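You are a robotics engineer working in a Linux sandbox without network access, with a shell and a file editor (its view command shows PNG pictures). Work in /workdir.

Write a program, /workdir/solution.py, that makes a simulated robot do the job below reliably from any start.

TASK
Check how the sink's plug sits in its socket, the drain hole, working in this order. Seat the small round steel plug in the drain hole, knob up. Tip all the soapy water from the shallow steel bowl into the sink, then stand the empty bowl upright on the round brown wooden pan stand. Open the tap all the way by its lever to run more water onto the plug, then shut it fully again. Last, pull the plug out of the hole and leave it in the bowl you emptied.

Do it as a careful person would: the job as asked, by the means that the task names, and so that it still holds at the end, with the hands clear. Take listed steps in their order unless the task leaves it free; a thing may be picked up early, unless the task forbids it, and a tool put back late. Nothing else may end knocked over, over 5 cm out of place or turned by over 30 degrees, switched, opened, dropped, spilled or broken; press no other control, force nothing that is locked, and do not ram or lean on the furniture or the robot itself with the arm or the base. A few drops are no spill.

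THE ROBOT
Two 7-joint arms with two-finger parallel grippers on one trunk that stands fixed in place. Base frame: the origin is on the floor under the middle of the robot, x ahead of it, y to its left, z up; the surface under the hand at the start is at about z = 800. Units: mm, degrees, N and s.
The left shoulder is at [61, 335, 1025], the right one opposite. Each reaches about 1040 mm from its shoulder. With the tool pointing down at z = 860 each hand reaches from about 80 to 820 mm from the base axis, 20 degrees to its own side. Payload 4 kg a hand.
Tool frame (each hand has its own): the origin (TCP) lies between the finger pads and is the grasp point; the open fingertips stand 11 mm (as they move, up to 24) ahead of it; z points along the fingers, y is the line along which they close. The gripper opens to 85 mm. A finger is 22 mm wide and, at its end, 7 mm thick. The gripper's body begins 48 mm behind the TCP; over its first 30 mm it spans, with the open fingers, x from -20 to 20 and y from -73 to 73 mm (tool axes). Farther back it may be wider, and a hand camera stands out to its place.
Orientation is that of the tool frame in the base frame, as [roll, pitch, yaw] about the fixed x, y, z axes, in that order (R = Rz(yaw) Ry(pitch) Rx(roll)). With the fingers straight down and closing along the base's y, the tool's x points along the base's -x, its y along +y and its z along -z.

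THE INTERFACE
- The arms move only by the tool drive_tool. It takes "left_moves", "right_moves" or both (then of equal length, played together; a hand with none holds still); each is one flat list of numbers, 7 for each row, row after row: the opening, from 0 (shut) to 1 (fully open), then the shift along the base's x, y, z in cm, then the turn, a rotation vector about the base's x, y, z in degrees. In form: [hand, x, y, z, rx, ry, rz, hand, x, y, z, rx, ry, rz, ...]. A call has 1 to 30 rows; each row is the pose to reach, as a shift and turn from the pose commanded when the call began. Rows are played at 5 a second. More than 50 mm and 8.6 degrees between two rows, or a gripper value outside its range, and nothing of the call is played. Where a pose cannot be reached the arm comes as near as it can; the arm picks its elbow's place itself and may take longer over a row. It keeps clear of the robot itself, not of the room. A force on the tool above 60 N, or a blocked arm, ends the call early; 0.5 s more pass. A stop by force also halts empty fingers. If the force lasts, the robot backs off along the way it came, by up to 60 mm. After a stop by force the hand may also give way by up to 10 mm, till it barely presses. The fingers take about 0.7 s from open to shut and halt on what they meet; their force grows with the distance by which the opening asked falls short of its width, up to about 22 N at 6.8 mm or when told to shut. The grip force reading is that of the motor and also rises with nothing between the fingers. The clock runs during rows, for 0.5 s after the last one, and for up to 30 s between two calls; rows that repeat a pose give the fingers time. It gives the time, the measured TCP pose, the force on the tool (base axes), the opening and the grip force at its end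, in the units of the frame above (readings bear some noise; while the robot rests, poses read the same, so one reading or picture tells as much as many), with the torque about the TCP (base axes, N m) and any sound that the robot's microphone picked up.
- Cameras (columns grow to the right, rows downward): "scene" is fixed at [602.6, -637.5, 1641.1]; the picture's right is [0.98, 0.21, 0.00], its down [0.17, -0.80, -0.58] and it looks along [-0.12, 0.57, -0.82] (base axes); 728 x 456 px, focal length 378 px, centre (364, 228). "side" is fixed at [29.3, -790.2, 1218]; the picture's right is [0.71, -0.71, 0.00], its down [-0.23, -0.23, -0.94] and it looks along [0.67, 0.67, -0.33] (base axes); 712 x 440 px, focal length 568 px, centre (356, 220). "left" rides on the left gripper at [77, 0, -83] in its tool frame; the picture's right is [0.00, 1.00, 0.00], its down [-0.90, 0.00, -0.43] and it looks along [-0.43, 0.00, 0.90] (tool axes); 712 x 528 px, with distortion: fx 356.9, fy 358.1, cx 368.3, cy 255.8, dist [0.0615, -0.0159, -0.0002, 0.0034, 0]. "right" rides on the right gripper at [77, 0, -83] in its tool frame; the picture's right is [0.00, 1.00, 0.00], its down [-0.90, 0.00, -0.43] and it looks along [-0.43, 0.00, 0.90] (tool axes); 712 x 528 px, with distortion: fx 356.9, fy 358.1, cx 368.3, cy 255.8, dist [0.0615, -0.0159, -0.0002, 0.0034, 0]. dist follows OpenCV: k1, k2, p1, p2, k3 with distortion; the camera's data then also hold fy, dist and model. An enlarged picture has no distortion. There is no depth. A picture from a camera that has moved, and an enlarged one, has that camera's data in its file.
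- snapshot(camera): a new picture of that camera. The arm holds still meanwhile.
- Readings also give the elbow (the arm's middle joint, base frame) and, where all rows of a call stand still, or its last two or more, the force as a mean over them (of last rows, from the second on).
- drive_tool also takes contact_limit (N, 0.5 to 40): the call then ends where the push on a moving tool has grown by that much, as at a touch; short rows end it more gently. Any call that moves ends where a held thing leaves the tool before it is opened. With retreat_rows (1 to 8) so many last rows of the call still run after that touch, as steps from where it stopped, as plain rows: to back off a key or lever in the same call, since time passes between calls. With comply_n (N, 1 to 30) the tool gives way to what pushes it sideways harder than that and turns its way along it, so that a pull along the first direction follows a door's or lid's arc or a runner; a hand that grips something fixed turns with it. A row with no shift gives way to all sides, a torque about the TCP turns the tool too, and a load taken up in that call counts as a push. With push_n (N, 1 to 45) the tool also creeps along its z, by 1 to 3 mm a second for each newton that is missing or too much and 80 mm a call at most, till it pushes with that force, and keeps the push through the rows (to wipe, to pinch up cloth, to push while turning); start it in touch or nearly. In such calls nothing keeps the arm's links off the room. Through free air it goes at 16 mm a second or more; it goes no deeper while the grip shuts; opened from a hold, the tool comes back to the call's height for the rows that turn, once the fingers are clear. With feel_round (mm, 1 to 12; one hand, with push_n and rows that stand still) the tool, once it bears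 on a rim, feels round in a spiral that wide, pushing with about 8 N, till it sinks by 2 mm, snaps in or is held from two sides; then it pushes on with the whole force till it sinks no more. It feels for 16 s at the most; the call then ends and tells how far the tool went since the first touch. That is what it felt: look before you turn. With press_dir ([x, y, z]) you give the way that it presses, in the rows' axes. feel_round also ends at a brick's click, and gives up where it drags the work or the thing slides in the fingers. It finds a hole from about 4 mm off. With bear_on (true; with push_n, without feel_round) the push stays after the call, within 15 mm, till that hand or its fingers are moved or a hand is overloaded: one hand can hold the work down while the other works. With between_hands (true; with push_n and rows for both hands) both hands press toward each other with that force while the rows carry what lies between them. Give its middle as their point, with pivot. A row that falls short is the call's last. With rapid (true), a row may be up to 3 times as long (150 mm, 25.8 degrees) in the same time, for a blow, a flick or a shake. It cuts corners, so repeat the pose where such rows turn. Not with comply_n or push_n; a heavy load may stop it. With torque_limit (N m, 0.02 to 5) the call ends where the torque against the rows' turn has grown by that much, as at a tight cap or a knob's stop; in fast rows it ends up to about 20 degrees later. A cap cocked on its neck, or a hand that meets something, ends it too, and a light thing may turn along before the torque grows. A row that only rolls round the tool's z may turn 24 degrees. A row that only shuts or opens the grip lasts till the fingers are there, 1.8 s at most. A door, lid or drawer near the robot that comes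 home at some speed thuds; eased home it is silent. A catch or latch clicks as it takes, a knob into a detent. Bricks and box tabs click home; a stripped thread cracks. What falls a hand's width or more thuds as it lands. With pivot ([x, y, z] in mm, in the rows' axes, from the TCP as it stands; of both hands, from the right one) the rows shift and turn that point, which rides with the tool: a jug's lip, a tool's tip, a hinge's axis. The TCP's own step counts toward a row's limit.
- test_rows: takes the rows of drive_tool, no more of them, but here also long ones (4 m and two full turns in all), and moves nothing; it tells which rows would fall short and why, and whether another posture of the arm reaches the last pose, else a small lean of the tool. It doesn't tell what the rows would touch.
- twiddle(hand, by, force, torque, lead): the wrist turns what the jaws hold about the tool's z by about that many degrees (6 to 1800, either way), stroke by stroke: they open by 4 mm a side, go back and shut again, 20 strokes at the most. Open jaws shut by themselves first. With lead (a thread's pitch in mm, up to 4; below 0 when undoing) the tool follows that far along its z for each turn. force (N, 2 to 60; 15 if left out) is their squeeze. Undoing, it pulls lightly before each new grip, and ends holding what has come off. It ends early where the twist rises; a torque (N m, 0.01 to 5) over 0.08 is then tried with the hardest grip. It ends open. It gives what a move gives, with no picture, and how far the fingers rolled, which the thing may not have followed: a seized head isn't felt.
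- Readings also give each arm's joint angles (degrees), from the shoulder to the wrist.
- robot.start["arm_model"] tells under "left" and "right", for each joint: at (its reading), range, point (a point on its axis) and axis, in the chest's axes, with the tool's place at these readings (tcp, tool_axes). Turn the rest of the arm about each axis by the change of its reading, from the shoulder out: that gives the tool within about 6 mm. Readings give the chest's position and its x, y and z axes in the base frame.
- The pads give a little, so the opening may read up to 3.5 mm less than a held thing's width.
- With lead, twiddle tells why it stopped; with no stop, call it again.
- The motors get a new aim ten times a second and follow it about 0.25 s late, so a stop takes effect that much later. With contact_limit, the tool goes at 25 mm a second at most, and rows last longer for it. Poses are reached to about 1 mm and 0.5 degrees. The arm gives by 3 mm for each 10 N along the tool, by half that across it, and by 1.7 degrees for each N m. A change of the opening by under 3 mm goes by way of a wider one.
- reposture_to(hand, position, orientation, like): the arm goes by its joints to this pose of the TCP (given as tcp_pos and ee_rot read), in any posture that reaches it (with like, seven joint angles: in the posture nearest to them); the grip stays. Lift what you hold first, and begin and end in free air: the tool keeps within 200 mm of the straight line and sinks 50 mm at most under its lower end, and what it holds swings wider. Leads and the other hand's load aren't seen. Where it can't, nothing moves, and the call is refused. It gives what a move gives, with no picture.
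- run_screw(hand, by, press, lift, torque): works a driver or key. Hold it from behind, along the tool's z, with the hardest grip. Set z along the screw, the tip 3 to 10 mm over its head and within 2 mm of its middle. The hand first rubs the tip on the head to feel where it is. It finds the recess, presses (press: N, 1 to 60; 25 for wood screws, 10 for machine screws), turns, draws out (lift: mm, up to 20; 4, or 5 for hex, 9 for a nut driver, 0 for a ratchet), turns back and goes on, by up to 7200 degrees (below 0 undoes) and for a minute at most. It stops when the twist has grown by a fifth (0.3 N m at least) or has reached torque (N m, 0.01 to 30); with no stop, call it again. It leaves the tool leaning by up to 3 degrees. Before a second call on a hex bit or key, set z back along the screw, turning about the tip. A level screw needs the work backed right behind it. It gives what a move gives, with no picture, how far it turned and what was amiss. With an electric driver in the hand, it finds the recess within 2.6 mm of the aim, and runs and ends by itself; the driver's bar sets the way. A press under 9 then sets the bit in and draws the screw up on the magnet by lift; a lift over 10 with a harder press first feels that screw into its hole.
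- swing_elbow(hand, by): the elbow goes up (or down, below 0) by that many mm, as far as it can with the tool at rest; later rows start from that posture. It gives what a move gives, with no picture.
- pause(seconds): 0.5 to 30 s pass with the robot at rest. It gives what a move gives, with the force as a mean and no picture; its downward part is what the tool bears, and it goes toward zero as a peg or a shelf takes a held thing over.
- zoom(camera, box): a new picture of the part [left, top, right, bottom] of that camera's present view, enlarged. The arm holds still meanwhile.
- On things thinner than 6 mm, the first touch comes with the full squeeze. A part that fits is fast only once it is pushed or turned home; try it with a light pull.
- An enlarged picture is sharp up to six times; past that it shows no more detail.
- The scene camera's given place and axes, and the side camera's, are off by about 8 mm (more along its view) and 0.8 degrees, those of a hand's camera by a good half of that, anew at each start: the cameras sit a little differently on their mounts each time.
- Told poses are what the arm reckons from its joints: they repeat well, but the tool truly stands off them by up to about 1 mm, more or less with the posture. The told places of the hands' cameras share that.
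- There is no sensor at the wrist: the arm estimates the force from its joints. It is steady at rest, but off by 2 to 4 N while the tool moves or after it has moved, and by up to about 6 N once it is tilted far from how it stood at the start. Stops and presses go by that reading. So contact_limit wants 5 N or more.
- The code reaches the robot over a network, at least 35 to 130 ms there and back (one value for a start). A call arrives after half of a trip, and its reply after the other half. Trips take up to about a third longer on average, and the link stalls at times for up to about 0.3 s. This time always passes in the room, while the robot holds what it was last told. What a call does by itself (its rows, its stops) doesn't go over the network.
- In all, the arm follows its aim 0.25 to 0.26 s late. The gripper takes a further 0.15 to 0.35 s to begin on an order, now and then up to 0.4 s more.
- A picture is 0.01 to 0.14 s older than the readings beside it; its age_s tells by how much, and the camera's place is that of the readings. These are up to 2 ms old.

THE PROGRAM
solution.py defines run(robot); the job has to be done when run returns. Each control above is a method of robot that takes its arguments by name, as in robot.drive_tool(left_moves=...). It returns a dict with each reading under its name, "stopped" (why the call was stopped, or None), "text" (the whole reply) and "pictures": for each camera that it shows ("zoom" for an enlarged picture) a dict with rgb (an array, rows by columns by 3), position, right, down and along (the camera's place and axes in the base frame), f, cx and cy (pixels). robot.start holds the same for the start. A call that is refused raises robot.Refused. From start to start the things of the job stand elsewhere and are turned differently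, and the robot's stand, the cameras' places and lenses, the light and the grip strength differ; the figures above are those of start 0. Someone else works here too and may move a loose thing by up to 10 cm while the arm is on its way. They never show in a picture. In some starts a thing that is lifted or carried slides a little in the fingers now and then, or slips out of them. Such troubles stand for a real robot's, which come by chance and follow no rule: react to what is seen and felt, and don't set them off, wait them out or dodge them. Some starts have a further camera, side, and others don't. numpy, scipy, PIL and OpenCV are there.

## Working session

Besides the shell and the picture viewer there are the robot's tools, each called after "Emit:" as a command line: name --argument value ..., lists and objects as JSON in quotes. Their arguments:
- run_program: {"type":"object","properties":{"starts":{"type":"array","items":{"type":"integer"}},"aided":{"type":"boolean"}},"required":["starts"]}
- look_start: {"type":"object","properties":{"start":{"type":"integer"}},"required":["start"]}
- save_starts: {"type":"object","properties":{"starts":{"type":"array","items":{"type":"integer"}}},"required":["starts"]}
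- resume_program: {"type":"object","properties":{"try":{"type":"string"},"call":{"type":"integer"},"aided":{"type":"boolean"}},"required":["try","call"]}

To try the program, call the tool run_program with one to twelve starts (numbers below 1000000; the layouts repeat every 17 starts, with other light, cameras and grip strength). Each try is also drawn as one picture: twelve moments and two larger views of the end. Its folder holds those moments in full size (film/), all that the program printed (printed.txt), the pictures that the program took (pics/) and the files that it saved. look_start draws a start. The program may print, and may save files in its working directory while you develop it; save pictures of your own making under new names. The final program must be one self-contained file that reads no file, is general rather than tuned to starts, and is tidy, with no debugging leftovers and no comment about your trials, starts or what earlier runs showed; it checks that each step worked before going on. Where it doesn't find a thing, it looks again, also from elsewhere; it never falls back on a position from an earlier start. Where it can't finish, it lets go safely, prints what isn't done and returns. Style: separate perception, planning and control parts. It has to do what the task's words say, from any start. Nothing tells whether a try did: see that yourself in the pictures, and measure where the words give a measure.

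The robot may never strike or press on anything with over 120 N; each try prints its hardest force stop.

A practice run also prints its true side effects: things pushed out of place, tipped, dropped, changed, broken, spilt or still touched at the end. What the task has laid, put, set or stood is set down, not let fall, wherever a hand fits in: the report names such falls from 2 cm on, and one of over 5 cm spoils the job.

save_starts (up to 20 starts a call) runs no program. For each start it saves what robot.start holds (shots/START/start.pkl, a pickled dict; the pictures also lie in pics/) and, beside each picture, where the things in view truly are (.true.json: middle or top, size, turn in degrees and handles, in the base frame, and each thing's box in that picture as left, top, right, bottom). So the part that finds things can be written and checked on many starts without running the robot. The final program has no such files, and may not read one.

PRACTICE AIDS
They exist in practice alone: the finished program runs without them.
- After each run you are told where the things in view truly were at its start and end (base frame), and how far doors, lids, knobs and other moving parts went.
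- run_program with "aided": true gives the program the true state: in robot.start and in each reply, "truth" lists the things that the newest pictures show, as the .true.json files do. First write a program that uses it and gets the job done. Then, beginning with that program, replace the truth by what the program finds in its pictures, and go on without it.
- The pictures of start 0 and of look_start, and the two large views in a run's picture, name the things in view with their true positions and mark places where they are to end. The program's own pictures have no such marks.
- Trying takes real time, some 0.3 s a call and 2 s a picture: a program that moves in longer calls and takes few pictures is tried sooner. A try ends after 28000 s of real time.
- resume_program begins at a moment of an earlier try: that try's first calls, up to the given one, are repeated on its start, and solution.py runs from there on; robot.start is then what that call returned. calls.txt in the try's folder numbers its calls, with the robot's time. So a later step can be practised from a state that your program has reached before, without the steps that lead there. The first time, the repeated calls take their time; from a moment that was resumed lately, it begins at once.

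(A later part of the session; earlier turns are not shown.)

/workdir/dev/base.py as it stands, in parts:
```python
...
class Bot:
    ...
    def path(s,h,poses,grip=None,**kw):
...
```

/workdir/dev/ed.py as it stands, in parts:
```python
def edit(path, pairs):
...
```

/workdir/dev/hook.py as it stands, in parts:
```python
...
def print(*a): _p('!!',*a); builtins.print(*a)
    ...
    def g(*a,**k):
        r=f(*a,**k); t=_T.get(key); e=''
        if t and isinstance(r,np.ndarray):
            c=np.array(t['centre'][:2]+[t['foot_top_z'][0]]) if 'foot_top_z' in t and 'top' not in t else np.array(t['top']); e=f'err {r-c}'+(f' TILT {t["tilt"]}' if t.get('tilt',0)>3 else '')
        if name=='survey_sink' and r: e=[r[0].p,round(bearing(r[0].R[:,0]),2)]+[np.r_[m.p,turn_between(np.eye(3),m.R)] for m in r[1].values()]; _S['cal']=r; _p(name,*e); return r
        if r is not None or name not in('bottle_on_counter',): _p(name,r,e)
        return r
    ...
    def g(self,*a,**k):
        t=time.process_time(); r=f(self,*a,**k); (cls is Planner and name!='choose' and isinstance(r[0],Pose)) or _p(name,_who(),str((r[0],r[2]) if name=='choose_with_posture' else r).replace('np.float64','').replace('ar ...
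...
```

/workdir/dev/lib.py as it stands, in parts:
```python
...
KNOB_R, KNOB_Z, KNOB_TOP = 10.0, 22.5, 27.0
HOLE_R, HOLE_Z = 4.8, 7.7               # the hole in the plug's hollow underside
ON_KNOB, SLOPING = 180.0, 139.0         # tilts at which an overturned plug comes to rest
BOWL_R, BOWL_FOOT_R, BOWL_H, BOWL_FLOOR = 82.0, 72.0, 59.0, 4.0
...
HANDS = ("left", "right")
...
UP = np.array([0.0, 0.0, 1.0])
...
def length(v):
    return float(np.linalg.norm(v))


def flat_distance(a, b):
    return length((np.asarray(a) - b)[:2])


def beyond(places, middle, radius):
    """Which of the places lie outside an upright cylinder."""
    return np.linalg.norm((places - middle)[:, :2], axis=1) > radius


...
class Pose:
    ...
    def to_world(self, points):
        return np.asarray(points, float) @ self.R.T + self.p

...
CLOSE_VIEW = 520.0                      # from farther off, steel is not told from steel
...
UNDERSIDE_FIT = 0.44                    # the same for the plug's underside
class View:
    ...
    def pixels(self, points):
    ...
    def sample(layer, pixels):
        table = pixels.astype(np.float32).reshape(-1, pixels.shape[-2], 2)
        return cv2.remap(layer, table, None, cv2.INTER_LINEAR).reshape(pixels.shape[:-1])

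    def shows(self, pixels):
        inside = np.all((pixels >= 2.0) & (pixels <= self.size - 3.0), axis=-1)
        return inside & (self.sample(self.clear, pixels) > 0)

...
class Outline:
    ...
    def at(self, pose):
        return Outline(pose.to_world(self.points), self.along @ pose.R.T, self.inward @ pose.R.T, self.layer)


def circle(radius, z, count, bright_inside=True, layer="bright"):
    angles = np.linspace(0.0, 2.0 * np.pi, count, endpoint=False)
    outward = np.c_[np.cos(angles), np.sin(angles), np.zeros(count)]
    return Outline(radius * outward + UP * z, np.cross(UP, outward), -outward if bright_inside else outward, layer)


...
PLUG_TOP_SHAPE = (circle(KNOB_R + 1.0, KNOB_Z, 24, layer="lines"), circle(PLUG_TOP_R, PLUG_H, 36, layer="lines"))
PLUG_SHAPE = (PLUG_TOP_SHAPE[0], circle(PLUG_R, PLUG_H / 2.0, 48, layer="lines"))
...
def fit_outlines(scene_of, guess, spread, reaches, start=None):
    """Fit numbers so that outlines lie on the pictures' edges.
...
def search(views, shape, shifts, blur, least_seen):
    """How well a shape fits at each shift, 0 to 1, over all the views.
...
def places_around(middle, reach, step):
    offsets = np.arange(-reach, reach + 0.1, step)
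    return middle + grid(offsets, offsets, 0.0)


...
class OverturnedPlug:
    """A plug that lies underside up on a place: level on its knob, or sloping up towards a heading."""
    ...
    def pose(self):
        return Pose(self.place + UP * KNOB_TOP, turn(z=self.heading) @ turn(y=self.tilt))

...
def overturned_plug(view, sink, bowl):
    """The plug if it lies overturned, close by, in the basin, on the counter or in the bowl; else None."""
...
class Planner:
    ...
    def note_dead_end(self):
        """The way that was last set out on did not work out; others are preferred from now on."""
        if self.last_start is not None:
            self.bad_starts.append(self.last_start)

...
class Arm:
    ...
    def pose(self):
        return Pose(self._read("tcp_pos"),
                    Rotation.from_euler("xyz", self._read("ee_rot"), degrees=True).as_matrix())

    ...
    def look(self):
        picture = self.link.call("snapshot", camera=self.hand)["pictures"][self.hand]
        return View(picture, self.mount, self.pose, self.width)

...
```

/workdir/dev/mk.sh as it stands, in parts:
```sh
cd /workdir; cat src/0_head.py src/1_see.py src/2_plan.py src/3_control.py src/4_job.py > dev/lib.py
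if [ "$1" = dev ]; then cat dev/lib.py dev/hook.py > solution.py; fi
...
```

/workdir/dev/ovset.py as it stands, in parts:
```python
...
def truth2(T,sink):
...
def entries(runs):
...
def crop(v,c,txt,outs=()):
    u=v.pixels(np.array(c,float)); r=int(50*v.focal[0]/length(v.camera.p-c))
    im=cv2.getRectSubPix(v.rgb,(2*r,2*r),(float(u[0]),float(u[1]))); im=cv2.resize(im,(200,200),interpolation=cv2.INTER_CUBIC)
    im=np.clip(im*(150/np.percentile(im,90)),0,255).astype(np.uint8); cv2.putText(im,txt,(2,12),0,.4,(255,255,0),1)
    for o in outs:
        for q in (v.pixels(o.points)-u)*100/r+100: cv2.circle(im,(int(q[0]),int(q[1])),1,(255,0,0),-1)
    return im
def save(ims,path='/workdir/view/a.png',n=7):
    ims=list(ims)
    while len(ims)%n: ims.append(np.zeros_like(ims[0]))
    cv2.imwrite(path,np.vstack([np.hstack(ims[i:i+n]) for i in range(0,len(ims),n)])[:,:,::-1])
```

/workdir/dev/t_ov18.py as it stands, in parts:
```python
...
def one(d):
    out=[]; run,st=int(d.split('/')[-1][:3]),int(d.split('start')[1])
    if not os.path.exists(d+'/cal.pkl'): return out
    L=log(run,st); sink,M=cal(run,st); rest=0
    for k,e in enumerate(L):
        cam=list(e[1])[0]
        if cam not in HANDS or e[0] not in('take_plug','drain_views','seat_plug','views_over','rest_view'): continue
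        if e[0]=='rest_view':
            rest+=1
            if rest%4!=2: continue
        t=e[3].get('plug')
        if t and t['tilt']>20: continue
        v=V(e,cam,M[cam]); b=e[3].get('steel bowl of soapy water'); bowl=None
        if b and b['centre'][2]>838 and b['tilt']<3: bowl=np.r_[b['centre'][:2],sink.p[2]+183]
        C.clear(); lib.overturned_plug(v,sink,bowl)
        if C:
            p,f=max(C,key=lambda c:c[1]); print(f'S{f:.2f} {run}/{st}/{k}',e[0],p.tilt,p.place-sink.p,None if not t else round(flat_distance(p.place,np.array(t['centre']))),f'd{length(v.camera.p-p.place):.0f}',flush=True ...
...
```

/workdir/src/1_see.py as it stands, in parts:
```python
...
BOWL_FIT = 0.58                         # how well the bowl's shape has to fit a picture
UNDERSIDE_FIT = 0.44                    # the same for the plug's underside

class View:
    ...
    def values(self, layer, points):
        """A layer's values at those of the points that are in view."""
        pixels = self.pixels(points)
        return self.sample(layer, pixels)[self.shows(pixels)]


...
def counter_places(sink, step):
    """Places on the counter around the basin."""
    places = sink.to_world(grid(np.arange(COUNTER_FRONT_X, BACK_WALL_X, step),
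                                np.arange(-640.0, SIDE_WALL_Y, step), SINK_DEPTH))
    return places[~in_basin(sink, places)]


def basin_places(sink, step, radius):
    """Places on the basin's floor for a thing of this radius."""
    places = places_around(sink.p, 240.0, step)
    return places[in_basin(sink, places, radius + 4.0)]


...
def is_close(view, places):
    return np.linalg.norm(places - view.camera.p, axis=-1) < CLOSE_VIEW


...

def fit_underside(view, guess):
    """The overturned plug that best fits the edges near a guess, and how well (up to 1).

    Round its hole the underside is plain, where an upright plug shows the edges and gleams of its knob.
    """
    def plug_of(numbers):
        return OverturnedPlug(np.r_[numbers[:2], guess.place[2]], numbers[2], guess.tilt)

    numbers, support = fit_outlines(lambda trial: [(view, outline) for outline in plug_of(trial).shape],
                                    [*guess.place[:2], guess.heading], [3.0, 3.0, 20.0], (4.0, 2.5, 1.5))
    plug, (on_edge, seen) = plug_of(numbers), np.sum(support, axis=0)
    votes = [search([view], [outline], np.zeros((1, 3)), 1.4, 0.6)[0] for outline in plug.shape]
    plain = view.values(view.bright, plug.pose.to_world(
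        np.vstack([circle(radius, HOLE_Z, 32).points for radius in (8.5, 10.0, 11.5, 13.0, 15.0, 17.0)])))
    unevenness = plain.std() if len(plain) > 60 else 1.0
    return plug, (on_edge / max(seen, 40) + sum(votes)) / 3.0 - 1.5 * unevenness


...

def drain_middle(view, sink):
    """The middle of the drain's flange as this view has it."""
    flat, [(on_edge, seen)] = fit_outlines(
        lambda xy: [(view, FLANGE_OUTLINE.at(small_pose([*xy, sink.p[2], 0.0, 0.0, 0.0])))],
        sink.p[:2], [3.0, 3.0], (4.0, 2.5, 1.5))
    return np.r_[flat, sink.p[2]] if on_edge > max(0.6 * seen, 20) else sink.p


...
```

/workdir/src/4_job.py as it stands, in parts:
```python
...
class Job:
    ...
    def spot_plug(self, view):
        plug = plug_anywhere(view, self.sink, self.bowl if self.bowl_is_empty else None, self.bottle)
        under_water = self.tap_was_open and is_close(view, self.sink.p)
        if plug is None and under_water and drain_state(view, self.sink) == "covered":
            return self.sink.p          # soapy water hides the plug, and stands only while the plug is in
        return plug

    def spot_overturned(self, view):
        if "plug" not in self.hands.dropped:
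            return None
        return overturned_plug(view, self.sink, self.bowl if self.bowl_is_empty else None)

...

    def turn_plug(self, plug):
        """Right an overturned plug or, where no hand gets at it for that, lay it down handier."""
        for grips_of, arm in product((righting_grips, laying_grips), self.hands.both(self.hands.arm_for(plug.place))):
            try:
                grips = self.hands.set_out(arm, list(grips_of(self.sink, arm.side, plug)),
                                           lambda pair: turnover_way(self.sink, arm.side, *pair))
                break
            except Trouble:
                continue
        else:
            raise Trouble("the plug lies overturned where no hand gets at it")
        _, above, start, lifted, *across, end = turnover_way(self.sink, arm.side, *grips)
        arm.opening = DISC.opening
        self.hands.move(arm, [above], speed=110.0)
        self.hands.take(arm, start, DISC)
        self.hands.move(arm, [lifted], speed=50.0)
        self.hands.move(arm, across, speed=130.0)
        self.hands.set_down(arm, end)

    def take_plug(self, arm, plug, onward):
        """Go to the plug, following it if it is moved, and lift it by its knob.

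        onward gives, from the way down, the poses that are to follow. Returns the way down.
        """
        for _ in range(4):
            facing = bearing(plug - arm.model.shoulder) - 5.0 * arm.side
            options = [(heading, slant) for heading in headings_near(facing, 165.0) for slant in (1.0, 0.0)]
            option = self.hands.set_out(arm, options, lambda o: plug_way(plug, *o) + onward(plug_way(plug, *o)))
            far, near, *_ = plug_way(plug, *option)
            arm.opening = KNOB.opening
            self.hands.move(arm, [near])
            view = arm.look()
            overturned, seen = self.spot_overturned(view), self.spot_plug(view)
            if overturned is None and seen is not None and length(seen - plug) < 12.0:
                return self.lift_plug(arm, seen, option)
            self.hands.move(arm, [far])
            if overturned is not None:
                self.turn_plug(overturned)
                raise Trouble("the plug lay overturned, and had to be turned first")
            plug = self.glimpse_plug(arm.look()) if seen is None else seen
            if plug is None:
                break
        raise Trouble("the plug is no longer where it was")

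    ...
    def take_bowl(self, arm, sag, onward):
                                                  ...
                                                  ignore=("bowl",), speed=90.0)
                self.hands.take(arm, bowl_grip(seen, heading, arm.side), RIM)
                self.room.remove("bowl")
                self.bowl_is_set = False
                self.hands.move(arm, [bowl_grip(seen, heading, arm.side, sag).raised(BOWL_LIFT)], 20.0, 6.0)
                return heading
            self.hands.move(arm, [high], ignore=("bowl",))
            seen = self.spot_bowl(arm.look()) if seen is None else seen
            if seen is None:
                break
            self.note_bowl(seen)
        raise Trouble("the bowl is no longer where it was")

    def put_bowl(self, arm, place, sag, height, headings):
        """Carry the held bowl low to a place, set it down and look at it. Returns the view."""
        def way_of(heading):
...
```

```bash
cd /workdir; md5sum solution.py; for s in 9 10 12 15; do echo "== $s"; grep -E 'TRUTH|!!|TAKE plug 72|OV|REAL|RESULT' runs/052_start$s/out.txt | awk '/REAL/{on=1; print prev} on{print} /RESULT/{on=0} {prev=$0}' | cut -c1-130 | sed 's/array//' | head -75; done
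```

```text
af658b825f6155b90c82056e6a06c1ab  solution.py
== 9
[220] TRUTH [-104.1  -55.5   12.2] tilt 180 az 0
[220] REAL
[220] OV None
[231] OV (([-104.1,  -54. ,    0. ]), 357, 180.0)
[256] OV (([-103.6,  -55.9,    0. ]), 360, 180.0)
[286] TAKE plug 72.0 right 66.8 [0.2 0.6 0.5]
[297] !! the plug lay overturned, and had to be turned first
[307] TRUTH [-87.1 -53.5  16.2] tilt 140 az -81
[307] OV None
[318] OV (([-90.2, -44.2,   0. ]), 286, 139.0)
[341] OV (([-88.4, -47.5,   0. ]), 275, 139.0)
[369] TAKE plug 72.0 right 68.0 [0.2 0.1 0.2]
[383] !! the plug lay overturned, and had to be turned first
[396] TRUTH [ 17.9 125.5  12.2] tilt 0 az 0
[396] OV None
[408] OV None
[429] OV None
[439] !! the fingers missed the plug
[454] TRUTH [-12.1  77.5  12.2] tilt 0 az 0
[454] OV None
[466] OV (([-18.4,  71.6,   0. ]), 66, 139.0)
[475] OV None
[508] RESULT True
[566] TRUTH [  7.9 118.5  12.2] tilt 0 az 0
[566] REAL
[566] OV None
[578] OV None
[587] OV None
[617] RESULT True
[699] TRUTH [ -92.1 -125.5   12.2] tilt 0 az 0
[699] REAL
[699] OV None
[711] OV None
[738] OV None
[787] RESULT True
[845] TRUTH [23.9 11.5 12.2] tilt 180 az 0
[845] REAL
[845] OV None
[857] OV (([22.2, 12.1,  0. ]), 353, 180.0)
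[863] OV (([22.7, 11.5,  0. ]), 351, 180.0)
[894] TAKE plug 72.0 left 66.0 [-0.6  0.1 -0.2]
[908] !! the plug lay overturned, and had to be turned first
[916] TRUTH [-88.1  46.5  16.2] tilt 139 az -81
[916] OV None
[928] OV (([-89.7,  55. ,   0. ]), 279, 139.0)
[937] OV (([-87.6,  55.2,   0. ]), 254, 139.0)
[958] TAKE plug 72.0 left 65.5 [ 0.1 -0.3  0.6]
[963] !! STOP turn_plug stopped in row 14 (left hand): the held thing left the tool; the commanded pose is now the measured one [5
[964] !! the plug slipped out of the fingers
[978] TRUTH [-59.1 -93.5  16.2] tilt 139 az 9
[978] OV None
[990] OV (([-68.6, -94.7,   0. ]), 14, 139.0)
[1015] OV None
[1020] OV (([-68.1, -94.8,   0. ]), 8, 139.0)
[1028] OV None
[1034] OV (([-68.4, -93.9,   0. ]), 356, 139.0)
[1041] OV None
[1046] OV (([-68.9, -94.9,   0. ]), 12, 139.0)
[1054] OV None
[1059] OV None
[1059] !! the plug is no longer where it was
[1076] TRUTH [-59.1 -93.5  16.2] tilt 139 az 9
[1076] OV None
[1088] OV (([-68.6, -94.4,   0. ]), 15, 139.0)
[1114] OV None
[1118] OV (([-68.5, -95.1,   0. ]), 14, 139.0)
[1126] OV None
[1131] OV (([-68. , -93.7,   0. ]), 0, 139.0)
[1138] OV None
[1144] OV (([-68.6, -94.4,   0. ]), 5, 139.0)
[1151] OV None
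[1156] OV (([-68.4, -94.5,   0. ]), 6, 139.0)
[1156] !! the plug is no longer where it was
[1172] TRUTH [-59.1 -93.5  16.2] tilt 139 az 9
[1172] OV None
== 10
[185] TRUTH [-29.   67.9  15.8] tilt 139 az -59
[185] REAL
[185] OV None
[197] OV (([-32.7,  75.2,   0. ]), 289, 139.0)
[206] OV (([-33.6,  76. ,   0. ]), 295, 139.0)
[241] TAKE plug 72.0 right 66.0 [0.5 0.5 0.2]
[256] !! the plug lay overturned, and had to be turned first
[272] TRUTH [-50.  135.9  11.8] tilt 0 az 0
[272] OV None
[284] OV None
[312] OV None
[347] RESULT True
[391] TRUTH [ -43.  -120.1   15.8] tilt 140 az -22
[391] REAL
[391] OV None
[403] OV None
[415] OV None
[422] OV None
[432] OV None
[440] OV None
[447] OV None
[454] OV (([ -51.1, -115.5,    0. ]), 321, 139.0)
[478] OV None
[483] OV (([ -50.2, -117.8,    0. ]), 335, 139.0)
[490] OV None
[495] OV (([ -51.9, -118.9,    0. ]), 350, 139.0)
[503] OV None
[508] OV (([ -52.1, -118.6,    0. ]), 349, 139.0)
[515] OV None
[520] OV (([ -52.2, -118.5,    0. ]), 350, 139.0)
[520] !! the plug is no longer where it was
[536] TRUTH [ -43.  -120.1   15.8] tilt 140 az -22
[536] OV None
[549] OV (([ -53.3, -117.3,    0. ]), 346, 139.0)
[574] OV (([ -49.9, -117.9,    0. ]), 334, 139.0)
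[598] TAKE plug 72.0 right 67.6 [-0.2  0.1  0.7]
[610] !! the plug lay overturned, and had to be turned first
[629] TRUTH [ 18.  128.9  11.8] tilt 0 az 0
[629] OV None
[641] OV None
[665] OV None
[697] RESULT True
[751] TRUTH [ 15.  173.9  15.8] tilt 138 az 171
[751] REAL
[751] OV None
[763] OV None
[775] OV None
[782] OV None
[792] OV None
[800] OV None
[807] OV (([ 22.7, 172.8,   0. ]), 176, 139.0)
[823] OV None
[828] OV None
[828] !! the plug is no longer where it was
[846] TRUTH [ 15.  173.9  15.8] tilt 138 az 171
[846] OV None
[858] OV None
[870] OV None
[877] OV None
[886] OV None
[894] OV None
[902] OV (([ 23.2, 173.2,   0. ]), 176, 139.0)
[917] OV None
[922] OV None
[922] !! the plug is no longer where it was
[941] TRUTH [ 15.  173.9  15.8] tilt 138 az 171
[941] OV None
[953] OV None
[965] OV None
[972] OV None
[982] OV None
[990] OV None
[997] OV (([ 22.6, 172.8,   0. ]), 174, 139.0)
[1012] OV None
[1018] OV None
== 12
[260] TRUTH [ 1.9 42.3 15.1] tilt 139 az 63
[260] REAL
[260] OV None
[272] OV (([ 0.9, 33.8,  0. ]), 88, 139.0)
[278] OV (([-1.2, 35.4,  0. ]), 66, 139.0)
[305] TAKE plug 72.0 left 66.2 [-0.8  0.3  0.3]
[321] !! the plug lay overturned, and had to be turned first
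[336] TRUTH [ -51.1 -136.7   11.1] tilt 0 az 0
[336] OV None
[348] OV None
[373] OV None
[409] RESULT True
[661] TRUTH [ 52.9 125.3  15.1] tilt 139 az -59
[661] REAL
[661] OV None
[674] OV None
[686] OV None
[692] OV None
[702] OV None
[709] OV (([ 46.7, 132.9,   0. ]), 294, 139.0)
[720] OV None
[725] OV (([ 47.9, 132.9,   0. ]), 300, 139.0)
[732] OV None
[737] OV (([ 48.8, 133.5,   0. ]), 290, 139.0)
[745] OV (([ 48.1, 132.7,   0. ]), 300, 139.0)
[778] TAKE plug 72.0 left 67.0 [ 0.9 -0.2  0.1]
[790] !! the plug lay overturned, and had to be turned first
[798] TRUTH [-87.1  60.3  15.1] tilt 139 az 68
[798] OV None
[811] OV (([-89.7,  52.6,   0. ]), 71, 139.0)
[820] OV (([-89.1,  52.6,   0. ]), 71, 139.0)
[848] TAKE plug 72.0 left 65.9 [-0.3  0.5  0.8]
[862] !! the plug lay overturned, and had to be turned first
[875] TRUTH [ -51.1 -130.7   11.1] tilt 0 az 0
[875] OV None
[887] OV None
[913] OV None
[949] RESULT True
[1000] TRUTH [ -30.1 -117.7   11.1] tilt 0 az 0
[1000] REAL
[1000] OV None
[1013] OV None
[1035] OV None
[1068] RESULT True
== 15
[163] TRUTH [-60.1  12.9  11.9] tilt 180 az 0
[163] REAL
[163] OV None
[173] OV (([-60.2,  12.7,   0. ]), 9, 180.0)
[180] OV (([-60.3,  12.6,   0. ]), 12, 180.0)
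[212] TAKE plug 72.0 left 67.2 [0.3 0.3 0.2]
[220] !! the plug lay overturned, and had to be turned first
[228] TRUTH [-90.1  56.9  15.9] tilt 140 az 59
[228] OV None
[239] OV None
[250] OV None
[256] OV None
[266] OV None
[273] OV (([-97.4,  51. ,   0. ]), 52, 139.0)
[293] OV None
[298] OV None
[298] !! the plug is no longer where it was
[313] TRUTH [-90.1  56.9  15.9] tilt 140 az 59
[313] OV None
[324] OV None
[336] OV None
[342] OV None
[352] OV None
[359] OV (([-96.1,  50.8,   0. ]), 61, 139.0)
[379] OV None
[384] OV None
[384] !! the plug is no longer where it was
[400] TRUTH [-90.1  56.9  15.9] tilt 140 az 59
[400] OV None
[412] OV None
[423] OV None
[430] OV None
[440] OV None
[447] OV (([-96.1,  50.5,   0. ]), 58, 139.0)
[466] OV None
[472] OV None
[472] !! the plug is no longer where it was
[487] TRUTH [-90.1  56.9  15.9] tilt 140 az 59
[487] OV None
[498] OV None
[509] OV None
[516] OV None
[526] OV None
[533] OV (([-97.2,  50.9,   0. ]), 52, 139.0)
[552] OV None
[558] OV (([-96.2,  51. ,   0. ]), 43, 139.0)
[564] OV None
[569] OV None
[569] !! the plug is no longer where it was
[584] TRUTH [-90.1  56.9  15.9] tilt 140 az 59
[584] OV None
[596] OV None
[607] OV None
[614] OV None
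[623] OV None
[630] OV (([-96.7,  50.7,   0. ]), 53, 139.0)
[650] OV None
[655] OV (([-96.2,  50.2,   0. ]), 46, 139.0)
[662] OV None
[666] OV None
[666] !! the plug is no longer where it was
[682] TRUTH [-90.1  56.9  15.9] tilt 140 az 59
[682] OV None
[693] OV None
[705] OV None
[711] OV None
[721] OV None
[729] OV (([-97.2,  51.1,   0. ]), 51, 139.0)
[749] OV None
[754] OV (([-96.4,  51. ,   0. ]), 43, 139.0)
[760] OV None
[766] OV None
[766] !! the plug is no longer where it was
[781] TRUTH [-90.1  56.9  15.9] tilt 140 az 59
[781] OV None
```

```bash
cd /workdir/dev; cat > t_ov19.py <<'EOF'
from ovset import *
import lib
from multiprocessing import Pool
C=[]
_f=lib.fit_underside
def fu(*a):
    r=_f(*a); C.append(r); return r
lib.fit_underside=fu
VS=[]; seen=[]
for v in entries([52]):
    p=v.plug
    if not isinstance(p,OverturnedPlug): continue
    d=length(v.camera.p-p.place); key=np.r_[v.camera.p,p.place]
    if d>CLOSE_VIEW or not v.shows(v.pixels((p.place+UP*20)[None]))[0] or any(length(key-k)<6 for k in seen): continue
    seen.append(key); VS.append(v)
def one(k):
    v=VS[k]; C.clear(); lib.overturned_plug(v,v.sink,None); return max(C,key=lambda c:c[1])
if __name__=='__main__':
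    with Pool(2) as P: R=P.map(one,range(len(VS)),1)
    print(len(R),sum(f>UNDERSIDE_FIT for _,f in R))
    save([crop(v,v.plug.place+UP*20,f'{v.name[3:]} d{length(v.camera.p-v.plug.place):.0f} S{f:.2f} e{flat_distance(p.place,v.plug.place):.0f}') for v,(p,f) in zip(VS,R) if f<UNDERSIDE_FIT+.02][:42])
EOF
time python t_ov19.py
```

```text
42 27
real	1m10.775s
user	1m58.794s
sys	0m0.938s
```

View /workdir/view/a.png

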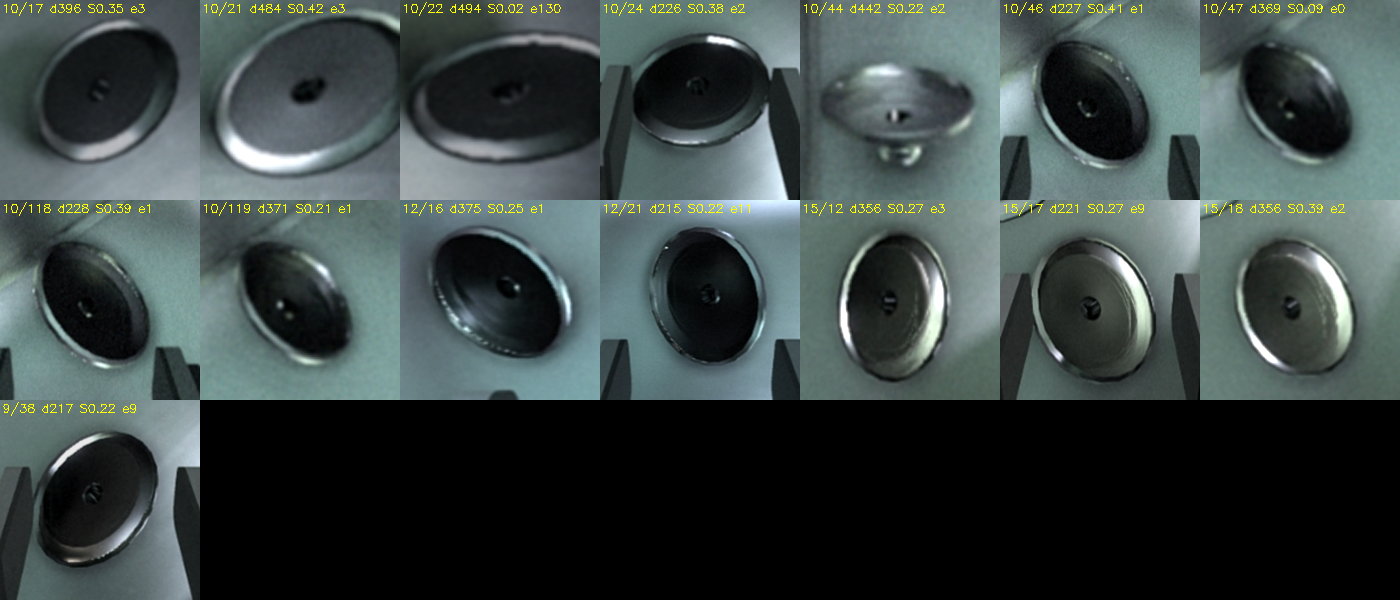

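```bash
cd /workdir/dev; cat > t_ov20.py <<'EOF'
from ovset import *
import lib
from multiprocessing import Pool
LOC=np.vstack([circle(r,HOLE_Z,32).points for r in (8.5,10,11.5,13,15,17)])
Z=np.zeros((1,3))
def feats(v,g):
    plug_of=lambda n:OverturnedPlug(np.r_[n[:2],g.place[2]],n[2],g.tilt)
    n,sup=fit_outlines(lambda n:[(v,o) for o in plug_of(n).shape],[*g.place[:2],g.heading],[3.,3.,20.],(4.,2.5,1.5))
    p=plug_of(n); on,seen=np.sum(sup,axis=0); F={'on':on/max(seen,40),'onrim':sup[0][0]/max(sup[0][1],30)}
    F['rim'],F['hole']=[search([v],[o],Z,1.4,.6)[0] for o in p.shape]
    F['holeL']=search([v],[circle(HOLE_R,HOLE_Z,16,layer='lines').at(p.pose)],Z,1.2,.6)[0]
    F['inner']=search([v],[circle(26.,HOLE_Z,36,layer='lines').at(p.pose)],Z,2.,.6)[0]
    u=v.pixels(p.pose.to_world(LOC)); m=v.shows(u); b=v.sample(v.bright,u)[m]
    if m.sum()<60: F.update(sd=1,res=1,lin=1,linres=1,tv=1)
    else:
        A=np.c_[LOC[m,:2],np.ones(m.sum())]; res=lambda b:(b-A@np.linalg.lstsq(A,b,rcond=None)[0]).std()
        l=np.exp(b-v.bright.mean()); B=v.sample(v.bright,u).reshape(6,32)
        F.update(sd=b.std(),res=res(b),lin=l.std(),linres=res(l),tv=np.abs(np.diff(B,axis=0)).mean())
    return p,F
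def one(d):
    out=[]; run,st=int(d.split('/')[-1][:3]),int(d.split('start')[1]); seen=[]
    if not os.path.exists(d+'/cal.pkl'): return out
    L=log(run,st); sink,M=cal(run,st)
    for k,e in enumerate(L):
        cam=list(e[1])[0]
        if cam not in HANDS or e[0] in('start','survey'): continue
        p=truth2(e[3],sink)
        if p is None or (run<45 and isinstance(p,OverturnedPlug)): continue
        ov=isinstance(p,OverturnedPlug); place=p.place if ov else p
        cp=np.array(e[1][cam]['position']); dist=length(cp-place); key=np.r_[cp,place]
        if dist>(CLOSE_VIEW if ov else 260) or any(length(key-q)<6 for q in seen): continue
        if not ov and e[0] not in('take_plug','seat_plug'): continue
        v=V(e,cam,M[cam])
        if not v.shows(v.pixels((place+UP*20)[None]))[0]: continue
        seen.append(key); places=places_around(np.round(place/3.5)*3.5*[1,1,0]+UP*place[2],24.5,3.5); C=[]
        for h,t in [(0.,ON_KNOB)]+[(h,SLOPING) for h in np.arange(0,360,24.)]:
            rim,hole=OverturnedPlug(np.zeros(3),h,t).shape
            r=search([v],[rim],places,3.5,.7); o=search([v],[hole],places,3.,.7); ks=[np.argmax(r+o),np.argmax(r+.3*o)]
            for j,q in enumerate(ks):
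                C.append((j,*(C[-1][1:] if j and q==ks[0] else feats(v,OverturnedPlug(places[q],h,t)))))
        near=places_around(place,15.,.75)
        U={n:search([v],S,near,1.35,.5).max() for n,S in (('up',PLUG_SHAPE),('top',PLUG_TOP_SHAPE),('knob',PLUG_SHAPE[:1]))}
        out.append((f'{run}/{st}/{k}',p,dist,C,U))
    return out
if __name__=='__main__':
    with Pool(2) as P: R=sum(P.map(one,sorted(sum((glob.glob(f'/workdir/runs/{g:03d}_start*') for g in (52,45,46,48,49,50,51,23,40,21)),[]),reverse=True),1),[])
    pickle.dump(R,open('/tmp/ovfeat3.pkl','wb')); print(len(R),sum(isinstance(r[1],OverturnedPlug) for r in R))
EOF
time python t_ov20.py
```

```text
270 138
real	3m49.702s
user	7m9.848s
sys	0m0.762s
```

```bash
cd /workdir/dev; cat > t_ov21.py <<'EOF'
from ovset import *
R=pk('/tmp/ovfeat3.pkl')
def good(g,p):
    dh=(g.heading-p.heading+180)%360-180 if p.tilt<170 else 0
    return flat_distance(g.place,p.place)<6 and g.tilt==p.tilt and abs(dh)<30
pc=lambda a:np.round(np.array(a)*100).astype(int)
for k in('up','top','knob'):
    print(k,'pos near',pc(np.percentile([U[k] for n,p,d,C,U in R if isinstance(p,OverturnedPlug) and d<260],[0,50,90,97,100])),'neg',pc(np.percentile([U[k] for n,p,d,C,U in R if not isinstance(p,OverturnedPlug)],[0,3,10,50,100])))
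def ev(name,score,tag=0,verbose=False):
    P=[];N=[]
    for n,p,d,C,U in R:
        _,g,F=max((c for c in C if tag is None or c[0]==tag),key=lambda c:score(c[2])); s=score(F)
        if isinstance(p,OverturnedPlug): P.append((d,s,good(g,p),n,F,U))
        else: N.append((s,n,F,U))
    nn=sorted((s for s,*_ in N),reverse=True); near=[x for x in P if x[0]<260]; far=[x for x in P if x[0]>=260]
    print(f'{name:34s} tag {tag} ok {sum(x[2] for x in near)}/{len(near)} low',pc(sorted(x[1] for x in near)[:6]),'neg',pc(nn[:3]),f'far>{sum(x[1]>nn[0]+.03 for x in far)}/{len(far)}')
    if verbose:
        for d,s,ok,n,F,U in sorted(near,key=lambda x:x[1])[:8]: print('  pos',n,ok,pc(s),{k:int(v*100) for k,v in (F|U).items()})
        for s,n,F,U in sorted(N,key=lambda x:-x[0])[:6]: print('  neg',n,pc(s),{k:int(v*100) for k,v in (F|U).items()})
if __name__=='__main__':
  for tag in (0,1,None):
    for u,w in (('sd',1.5),('res',1.5),('res',2.5),('lin',1.5),('linres',1.5),('linres',3),('tv',3),('tv',5)):
        ev(f'on rim hole {u} {w}',lambda F:(F['on']+F['rim']+F['hole'])/3-w*F[u],tag)
        ev(f'on rim holeL {u} {w}',lambda F:(F['on']+F['rim']+.5*F['hole']+.5*F['holeL'])/3-w*F[u],tag)
EOF
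python t_ov21.py
```

```text
up pos near [34 42 49 52 53] neg [51 55 58 74 83]
top pos near [31 38 44 46 48] neg [47 53 59 66 74]
knob pos near [21 29 37 42 44] neg [45 57 62 71 79]
on rim hole sd 1.5                 tag 0 ok 48/52 low [22 26 26 30 33 33] neg [40 40 39] far>74/86
on rim holeL sd 1.5                tag 0 ok 49/52 low [16 23 28 29 29 33] neg [37 35 35] far>70/86
on rim hole res 1.5                tag 0 ok 49/52 low [25 34 36 44 49 50] neg [45 44 43] far>76/86
on rim holeL res 1.5               tag 0 ok 49/52 low [20 36 38 40 43 45] neg [42 38 38] far>74/86
on rim hole res 2.5                tag 0 ok 50/52 low [ 9 21 24 33 35 40] neg [29 28 28] far>79/86
on rim holeL res 2.5               tag 0 ok 51/52 low [ 4 24 25 29 32 33] neg [25 23 22] far>80/86
on rim hole lin 1.5                tag 0 ok 48/52 low [39 44 44 46 50 50] neg [32 32 31] far>84/86
on rim holeL lin 1.5               tag 0 ok 49/52 low [34 38 46 46 48 48] neg [30 30 29] far>82/86
on rim hole linres 1.5             tag 0 ok 48/52 low [40 45 48 52 54 54] neg [40 36 36] far>84/86
on rim holeL linres 1.5            tag 0 ok 48/52 low [36 47 49 51 51 52] neg [35 34 34] far>83/86
on rim hole linres 3               tag 0 ok 50/52 low [28 37 43 43 43 44] neg [18 15 15] far>85/86
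on rim holeL linres 3              tag 0 ok 50/52 low [23 39 40 40 44 44] neg [17 14 13] far>85/86
on rim hole tv 3                   tag 0 ok 47/52 low [33 38 43 44 48 48] neg [41 41 40] far>81/86
on rim holeL tv 3                  tag 0 ok 48/52 low [29 37 41 44 44 47] neg [36 35 35] far>81/86
on rim hole tv 5                   tag 0 ok 47/52 low [22 28 29 34 36 39] neg [31 30 30] far>81/86
on rim holeL tv 5                  tag 0 ok 47/52 low [19 22 31 31 34 39] neg [25 25 25] far>81/86
on rim hole sd 1.5                 tag 1 ok 49/52 low [22 26 26 30 33 37] neg [40 40 39] far>74/86
on rim holeL sd 1.5                tag 1 ok 50/52 low [16 23 28 29 31 33] neg [37 35 35] far>70/86
on rim hole res 1.5                tag 1 ok 50/52 low [25 34 36 48 49 50] neg [45 44 43] far>75/86
on rim holeL res 1.5               tag 1 ok 51/52 low [20 36 38 42 43 45] neg [42 38 38] far>74/86
on rim hole res 2.5                tag 1 ok 51/52 low [ 9 21 24 35 37 40] neg [29 28 28] far>80/86
on rim holeL res 2.5               tag 1 ok 51/52 low [ 4 24 25 31 32 33] neg [25 23 22] far>81/86
on rim hole lin 1.5                tag 1 ok 49/52 low [39 44 44 46 49 50] neg [32 32 31] far>84/86
on rim holeL lin 1.5               tag 1 ok 50/52 low [34 38 46 46 47 48] neg [30 30 28] far>82/86
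on rim hole linres 1.5             tag 1 ok 49/52 low [40 45 48 52 54 54] neg [40 37 36] far>85/86
on rim holeL linres 1.5            tag 1 ok 49/52 low [36 47 49 50 51 52] neg [37 35 34] far>84/86
on rim hole linres 3               tag 1 ok 51/52 low [28 37 43 43 43 44] neg [22 18 17] far>85/86
on rim holeL linres 3              tag 1 ok 50/52 low [23 39 40 40 44 44] neg [22 17 15] far>84/86
on rim hole tv 3                   tag 1 ok 49/52 low [33 38 43 44 48 48] neg [41 41 40] far>81/86
on rim holeL tv 3                  tag 1 ok 49/52 low [29 37 41 44 44 47] neg [36 35 34] far>81/86
on rim hole tv 5                   tag 1 ok 49/52 low [22 28 29 34 36 39] neg [31 30 30] far>81/86
on rim holeL tv 5                  tag 1 ok 50/52 low [19 22 31 31 34 39] neg [25 25 25] far>82/86
on rim hole sd 1.5                 tag None ok 49/52 low [22 26 26 30 33 37] neg [40 40 39] far>74/86
on rim holeL sd 1.5                tag None ok 50/52 low [16 23 28 29 31 33] neg [37 35 35] far>70/86
on rim hole res 1.5                tag None ok 50/52 low [25 34 36 48 49 50] neg [45 44 43] far>76/86
on rim holeL res 1.5               tag None ok 51/52 low [20 36 38 42 43 45] neg [42 38 38] far>74/86
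on rim hole res 2.5                tag None ok 51/52 low [ 9 21 24 35 37 40] neg [29 28 28] far>80/86
on rim holeL res 2.5               tag None ok 52/52 low [ 4 24 25 31 32 33] neg [25 23 22] far>81/86
on rim hole lin 1.5                tag None ok 49/52 low [39 44 44 46 50 50] neg [32 32 31] far>84/86
on rim holeL lin 1.5               tag None ok 50/52 low [34 38 46 46 48 49] neg [30 30 29] far>82/86
on rim hole linres 1.5             tag None ok 49/52 low [40 45 48 52 54 54] neg [40 37 36] far>85/86
on rim holeL linres 1.5            tag None ok 50/52 low [36 47 49 51 52 52] neg [37 35 34] far>84/86
on rim hole linres 3               tag None ok 51/52 low [28 37 43 43 43 44] neg [22 18 17] far>85/86
on rim holeL linres 3              tag None ok 51/52 low [23 39 40 40 44 44] neg [22 17 15] far>84/86
on rim hole tv 3                   tag None ok 49/52 low [33 38 43 44 48 48] neg [41 41 40] far>81/86
on rim holeL tv 3                  tag None ok 49/52 low [29 37 41 44 44 47] neg [36 35 35] far>81/86
on rim hole tv 5                   tag None ok 49/52 low [22 28 29 34 36 39] neg [31 30 30] far>81/86
on rim holeL tv 5                  tag None ok 49/52 low [19 22 31 31 34 39] neg [25 25 25] far>82/86
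```

```bash
cd /workdir/dev; cat > t_ov22.py <<'EOF'
from t_ov21 import *
for w in (2,2.5,3,4):
  for u in('lin','linres'): ev(f'{u} {w}',lambda F:(F['on']+F['rim']+F['hole'])/3-w*F[u],0)
ev('linres3',lambda F:(F['on']+F['rim']+F['hole'])/3-3*F['linres'],0,True)
print('neg linres',pc(sorted(min(c[2]['linres'] for c in C if flat_distance(c[1].place,p)<12) for n,p,d,C,U in R if not isinstance(p,OverturnedPlug) and any(flat_distance(c[1].place,p)<12 for c in C))[:10]))
EOF
python t_ov22.py
```

```text
up pos near [34 42 49 52 53] neg [51 55 58 74 83]
top pos near [31 38 44 46 48] neg [47 53 59 66 74]
knob pos near [21 29 37 42 44] neg [45 57 62 71 79]
lin 2                              tag 0 ok 48/52 low [34 36 41 43 46 46] neg [24 23 23] far>83/86
linres 2                           tag 0 ok 48/52 low [36 42 47 49 50 50] neg [31 30 27] far>85/86
lin 2.5                            tag 0 ok 48/52 low [28 30 37 40 41 42] neg [19 15 14] far>83/86
linres 2.5                         tag 0 ok 49/52 low [32 40 45 46 46 47] neg [24 21 21] far>85/86
lin 3                              tag 0 ok 49/52 low [21 26 34 36 37 38] neg [13  7  7] far>82/86
linres 3                           tag 0 ok 50/52 low [28 37 43 43 43 44] neg [18 15 15] far>85/86
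lin 4                              tag 0 ok 48/52 low [ 5 17 25 28 28 29] neg [ 2 -6 -8] far>80/86
linres 4                           tag 0 ok 50/52 low [21 32 35 38 39 39] neg [6 4 4] far>85/86
linres3                            tag 0 ok 50/52 low [28 37 43 43 43 44] neg [18 15 15] far>85/86
  pos 50/3/26 True 28 {'on': 56, 'onrim': 63, 'rim': 66, 'hole': 27, 'holeL': -5, 'inner': 38, 'sd': 24, 'res': 16, 'lin': 11, 'linres': 7, 'tv': 5, 'up': 35, 'top': 35, 'knob': 37}
  pos 50/3/24 True 37 {'on': 71, 'onrim': 74, 'rim': 53, 'hole': 33, 'holeL': 48, 'inner': 48, 'sd': 15, 'res': 12, 'lin': 6, 'linres': 5, 'tv': 4, 'up': 41, 'top': 38, 'knob': 28}
  pos 48/6/6 True 43 {'on': 39, 'onrim': 9, 'rim': 68, 'hole': 87, 'holeL': 72, 'inner': 72, 'sd': 8, 'res': 7, 'lin': 8, 'linres': 7, 'tv': 2, 'up': 51, 'top': 42, 'knob': 27}
  pos 52/12/21 False 43 {'on': 60, 'onrim': 65, 'rim': 52, 'hole': 48, 'holeL': 18, 'inner': 18, 'sd': 18, 'res': 11, 'lin': 5, 'linres': 3, 'tv': 3, 'up': 42, 'top': 48, 'knob': 43}
  pos 50/3/16 True 43 {'on': 62, 'onrim': 87, 'rim': 66, 'hole': 38, 'holeL': 42, 'inner': 66, 'sd': 5, 'res': 3, 'lin': 5, 'linres': 4, 'tv': 1, 'up': 43, 'top': 38, 'knob': 30}
  pos 51/149/11 True 44 {'on': 70, 'onrim': 75, 'rim': 59, 'hole': 58, 'holeL': 30, 'inner': 53, 'sd': 11, 'res': 8, 'lin': 7, 'linres': 6, 'tv': 4, 'up': 37, 'top': 36, 'knob': 36}
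  pos 49/8/16 True 45 {'on': 75, 'onrim': 78, 'rim': 61, 'hole': 51, 'holeL': 63, 'inner': 67, 'sd': 7, 'res': 5, 'lin': 8, 'linres': 5, 'tv': 1, 'up': 53, 'top': 43, 'knob': 43}
  pos 52/15/17 True 50 {'on': 69, 'onrim': 65, 'rim': 65, 'hole': 64, 'holeL': 32, 'inner': 53, 'sd': 22, 'res': 7, 'lin': 15, 'linres': 5, 'tv': 2, 'up': 44, 'top': 36, 'knob': 30}
  neg 23/69/21 18 {'on': 56, 'onrim': 50, 'rim': 55, 'hole': 50, 'holeL': 43, 'inner': 56, 'sd': 17, 'res': 13, 'lin': 15, 'linres': 12, 'tv': 8, 'up': 57, 'top': 63, 'knob': 62}
  neg 40/93/22 15 {'on': 64, 'onrim': 56, 'rim': 42, 'hole': 39, 'holeL': 11, 'inner': 32, 'sd': 17, 'res': 11, 'lin': 15, 'linres': 11, 'tv': 6, 'up': 55, 'top': 62, 'knob': 60}
  neg 21/36/21 15 {'on': 61, 'onrim': 59, 'rim': 49, 'hole': 35, 'holeL': 18, 'inner': 42, 'sd': 17, 'res': 12, 'lin': 15, 'linres': 11, 'tv': 6, 'up': 64, 'top': 62, 'knob': 64}
  neg 23/61/21 14 {'on': 56, 'onrim': 47, 'rim': 44, 'hole': 46, 'holeL': 33, 'inner': 50, 'sd': 20, 'res': 13, 'lin': 17, 'linres': 11, 'tv': 8, 'up': 51, 'top': 57, 'knob': 56}
  neg 40/133/21 14 {'on': 46, 'onrim': 38, 'rim': 49, 'hole': 40, 'holeL': 21, 'inner': 36, 'sd': 14, 'res': 12, 'lin': 12, 'linres': 10, 'tv': 5, 'up': 50, 'top': 63, 'knob': 56}
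  neg 21/38/26 14 {'on': 46, 'onrim': 47, 'rim': 58, 'hole': 34, 'holeL': -4, 'inner': 23, 'sd': 12, 'res': 12, 'lin': 11, 'linres': 10, 'tv': 4, 'up': 66, 'top': 73, 'knob': 69}
neg linres [10 10 10 10 10 10 11 11 11 11]
```

```bash
cd /workdir; python - <<'EOF'
import sys; sys.path.insert(0,'dev')
from ed import edit
edit('1_see.py',[
("UNDERSIDE_FIT = 0.44 ","UNDERSIDE_FIT = 0.45 "),
(("def fit_underside(view, guess):","def drain_middle"),'''def unevenness(view, pose):
    """How much the brightness in a small ring varies, beyond plain shading, as a share of the picture's."""
    ring = np.vstack([circle(radius, HOLE_Z, 32).points for radius in (8.5, 10.0, 11.5, 13.0, 15.0, 17.0)])
    ring = ring[view.shows(view.pixels(pose.to_world(ring)))]
    if len(ring) < 60:
        return 1.0
    brightness = np.exp(view.values(view.bright, pose.to_world(ring)) - view.bright.mean())
    return float(np.std(brightness - ring @ np.linalg.lstsq(ring, brightness, rcond=None)[0]))


def fit_underside(view, guess):
    """The overturned plug that best fits the edges near a guess, and how well (up to 1).

    Round its hole the underside is plain, where an upright plug shows the edges and gleams of its knob.
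    """
    def plug_of(numbers):
        return OverturnedPlug(np.r_[numbers[:2], guess.place[2]], numbers[2], guess.tilt)

    numbers, support = fit_outlines(lambda trial: [(view, outline) for outline in plug_of(trial).shape],
                                    [*guess.place[:2], guess.heading], [3.0, 3.0, 20.0], (4.0, 2.5, 1.5))
    plug, (on_edge, seen) = plug_of(numbers), np.sum(support, axis=0)
    votes = [search([view], [outline], np.zeros((1, 3)), 1.4, 0.6)[0] for outline in plug.shape]
    return plug, (on_edge / max(seen, 40) + sum(votes)) / 3.0 - 3.0 * max(unevenness(view, plug.pose) - 0.06, 0.0)


def landing_places(sink, bowl):
    """Where a dropped plug may lie: in the basin, on the counter or in the bowl."""
    places = np.vstack([basin_places(sink, 3.5, 20.0), counter_places(sink, 3.5)])
    if bowl is None:
        return places
    return np.vstack([places[beyond(places, bowl, BOWL_R)], places_around(bowl + UP * BOWL_FLOOR, 45.0, 3.5)])


def overturned_plug(view, places):
    """The plug if it lies overturned, close by, on one of these places; else None."""
    pixels = view.pixels(places + UP * KNOB_TOP)
    places = places[np.all((pixels > 0.0) & (pixels < view.size), axis=1) & is_close(view, places)]
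    if len(places) == 0:
        return None
    fits = []
    for heading, tilt in [(0.0, ON_KNOB), *((heading, SLOPING) for heading in np.arange(0.0, 360.0, 24.0))]:
        rim, hole = OverturnedPlug(np.zeros(3), heading, tilt).shape
        rough = search([view], [rim], places, 3.5, 0.7) + search([view], [hole], places, 3.0, 0.7)
        fits.append(fit_underside(view, OverturnedPlug(places[np.argmax(rough)], heading, tilt)))
    plug, fit = max(fits, key=lambda entry: entry[1])
    return plug if fit > UNDERSIDE_FIT else None


'''),
])
edit('4_job.py',[
(("    def spot_overturned(self, view):","    def turn_plug("),'''    def spot_overturned(self, view, places):
        return overturned_plug(view, places) if "plug" in self.hands.dropped else None

    def glimpse_plug(self, view):
        """Where the plug lies, whichever way up; or None."""
        plug = self.spot_plug(view)
        if plug is not None:
            return plug
        overturned = self.spot_overturned(view, landing_places(self.sink, self.bowl if self.bowl_is_empty else None))
        return None if overturned is None else overturned.place

'''),
("overturned, seen = self.spot_overturned(view), self.spot_plug(view)","overturned, seen = self.spot_overturned(view, places_around(plug, 28.0, 3.5)), self.glimpse_plug(view)"),
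("""            plug = self.glimpse_plug(arm.look()) if seen is None else seen
            if plug is None:
                break
""","""            if seen is None:
                self.hands.planner.note_dead_end()
                seen = self.glimpse_plug(arm.look())
            if seen is None:
                break
            plug = seen
"""),
])
EOF
sh dev/mk.sh; grep -n "def take_plug" -A28 src/4_job.py
cd dev; sed -i 's/lib.overturned_plug(v,sink,bowl)/lib.overturned_plug(v,landing_places(sink,bowl))/' t_ov18.py; sed -i 's/lib.overturned_plug(v,v.sink,None)/lib.overturned_plug(v,landing_places(v.sink,None))/' t_ov19.py; time python t_ov19.py; timeout 450 python t_ov18.py '[23,40,21]' > /tmp/neg.txt; wc -l /tmp/neg.txt; sort -r /tmp/neg.txt | head -16
```

```text
324:    def take_plug(self, arm, plug, onward):
325-        """Go to the plug, following it if it is moved, and lift it by its knob.
326-
327-        onward gives, from the way down, the poses that are to follow. Returns the way down.
328-        """
329-        for _ in range(4):
330-            facing = bearing(plug - arm.model.shoulder) - 5.0 * arm.side
331-            options = [(heading, slant) for heading in headings_near(facing, 165.0) for slant in (1.0, 0.0)]
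332-            option = self.hands.set_out(arm, options, lambda o: plug_way(plug, *o) + onward(plug_way(plug, *o)))
333-            far, near, *_ = plug_way(plug, *option)
334-            arm.opening = KNOB.opening
335-            self.hands.move(arm, [near])
336-            view = arm.look()
337-            overturned, seen = self.spot_overturned(view, places_around(plug, 28.0, 3.5)), self.glimpse_plug(view)
338-            if overturned is None and seen is not None and length(seen - plug) < 12.0:
339-                return self.lift_plug(arm, seen, option)
340-            self.hands.move(arm, [far])
341-            if overturned is not None:
342-                self.turn_plug(overturned)
343-                raise Trouble("the plug lay overturned, and had to be turned first")
344-            if seen is None:
345-                self.hands.planner.note_dead_end()
346-                seen = self.glimpse_plug(arm.look())
347-            if seen is None:
348-                break
349-            plug = seen
350-        raise Trouble("the plug is no longer where it was")
351-
352-    def lift_plug(self, arm, plug, option):
42 40
242 /tmp/neg.txt
S0.47 21/38/15 rest_view 139.0 [166.1 376.5 170. ] 410 d507
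S0.42 21/47/7 rest_view 139.0 [-15.9 356.5 170. ] 9 d444
S0.42 21/33/34 rest_view 139.0 [ 66.5 364.5 170. ] 371 d471
S0.41 23/69/21 take_plug 139.0 [ 1.7 -0.8  0. ] 1 d221
S0.41 21/43/73 rest_view 139.0 [ 60.8 361.5 170. ] 367 d451
S0.39 40/127/14 views_over 139.0 [ 89.3 431.4 170. ] 359 d415
S0.39 40/127/10 views_over 139.0 [ 88.9 431.3 170. ] 359 d415
S0.39 23/69/20 drain_views 139.0 [-1.7 -6.4  0. ] 6 d361
S0.39 23/61/20 drain_views 139.0 [-1.3 -6.   0. ] 6 d359
S0.39 21/43/95 rest_view 139.0 [ 61.5 365.2 170. ] 371 d452
S0.39 21/43/51 rest_view 139.0 [ 61.1 361.8 170. ] 367 d451
S0.39 21/43/29 rest_view 139.0 [ 61.8 360.9 170. ] 366 d451
S0.38 21/46/19 rest_view 139.0 [170.6 370.2 170. ] 407 d506
S0.37 23/60/22 rest_view 139.0 [-284.5 -236.3  170. ] 388 d497
S0.37 21/32/7 rest_view 139.0 [114.2 412.5 170. ] 266 d490
S0.36 21/46/35 rest_view 139.0 [170.5 369.8 170. ] 406 d506
real	0m56.399s
user	1m39.723s
sys	0m0.978s
```

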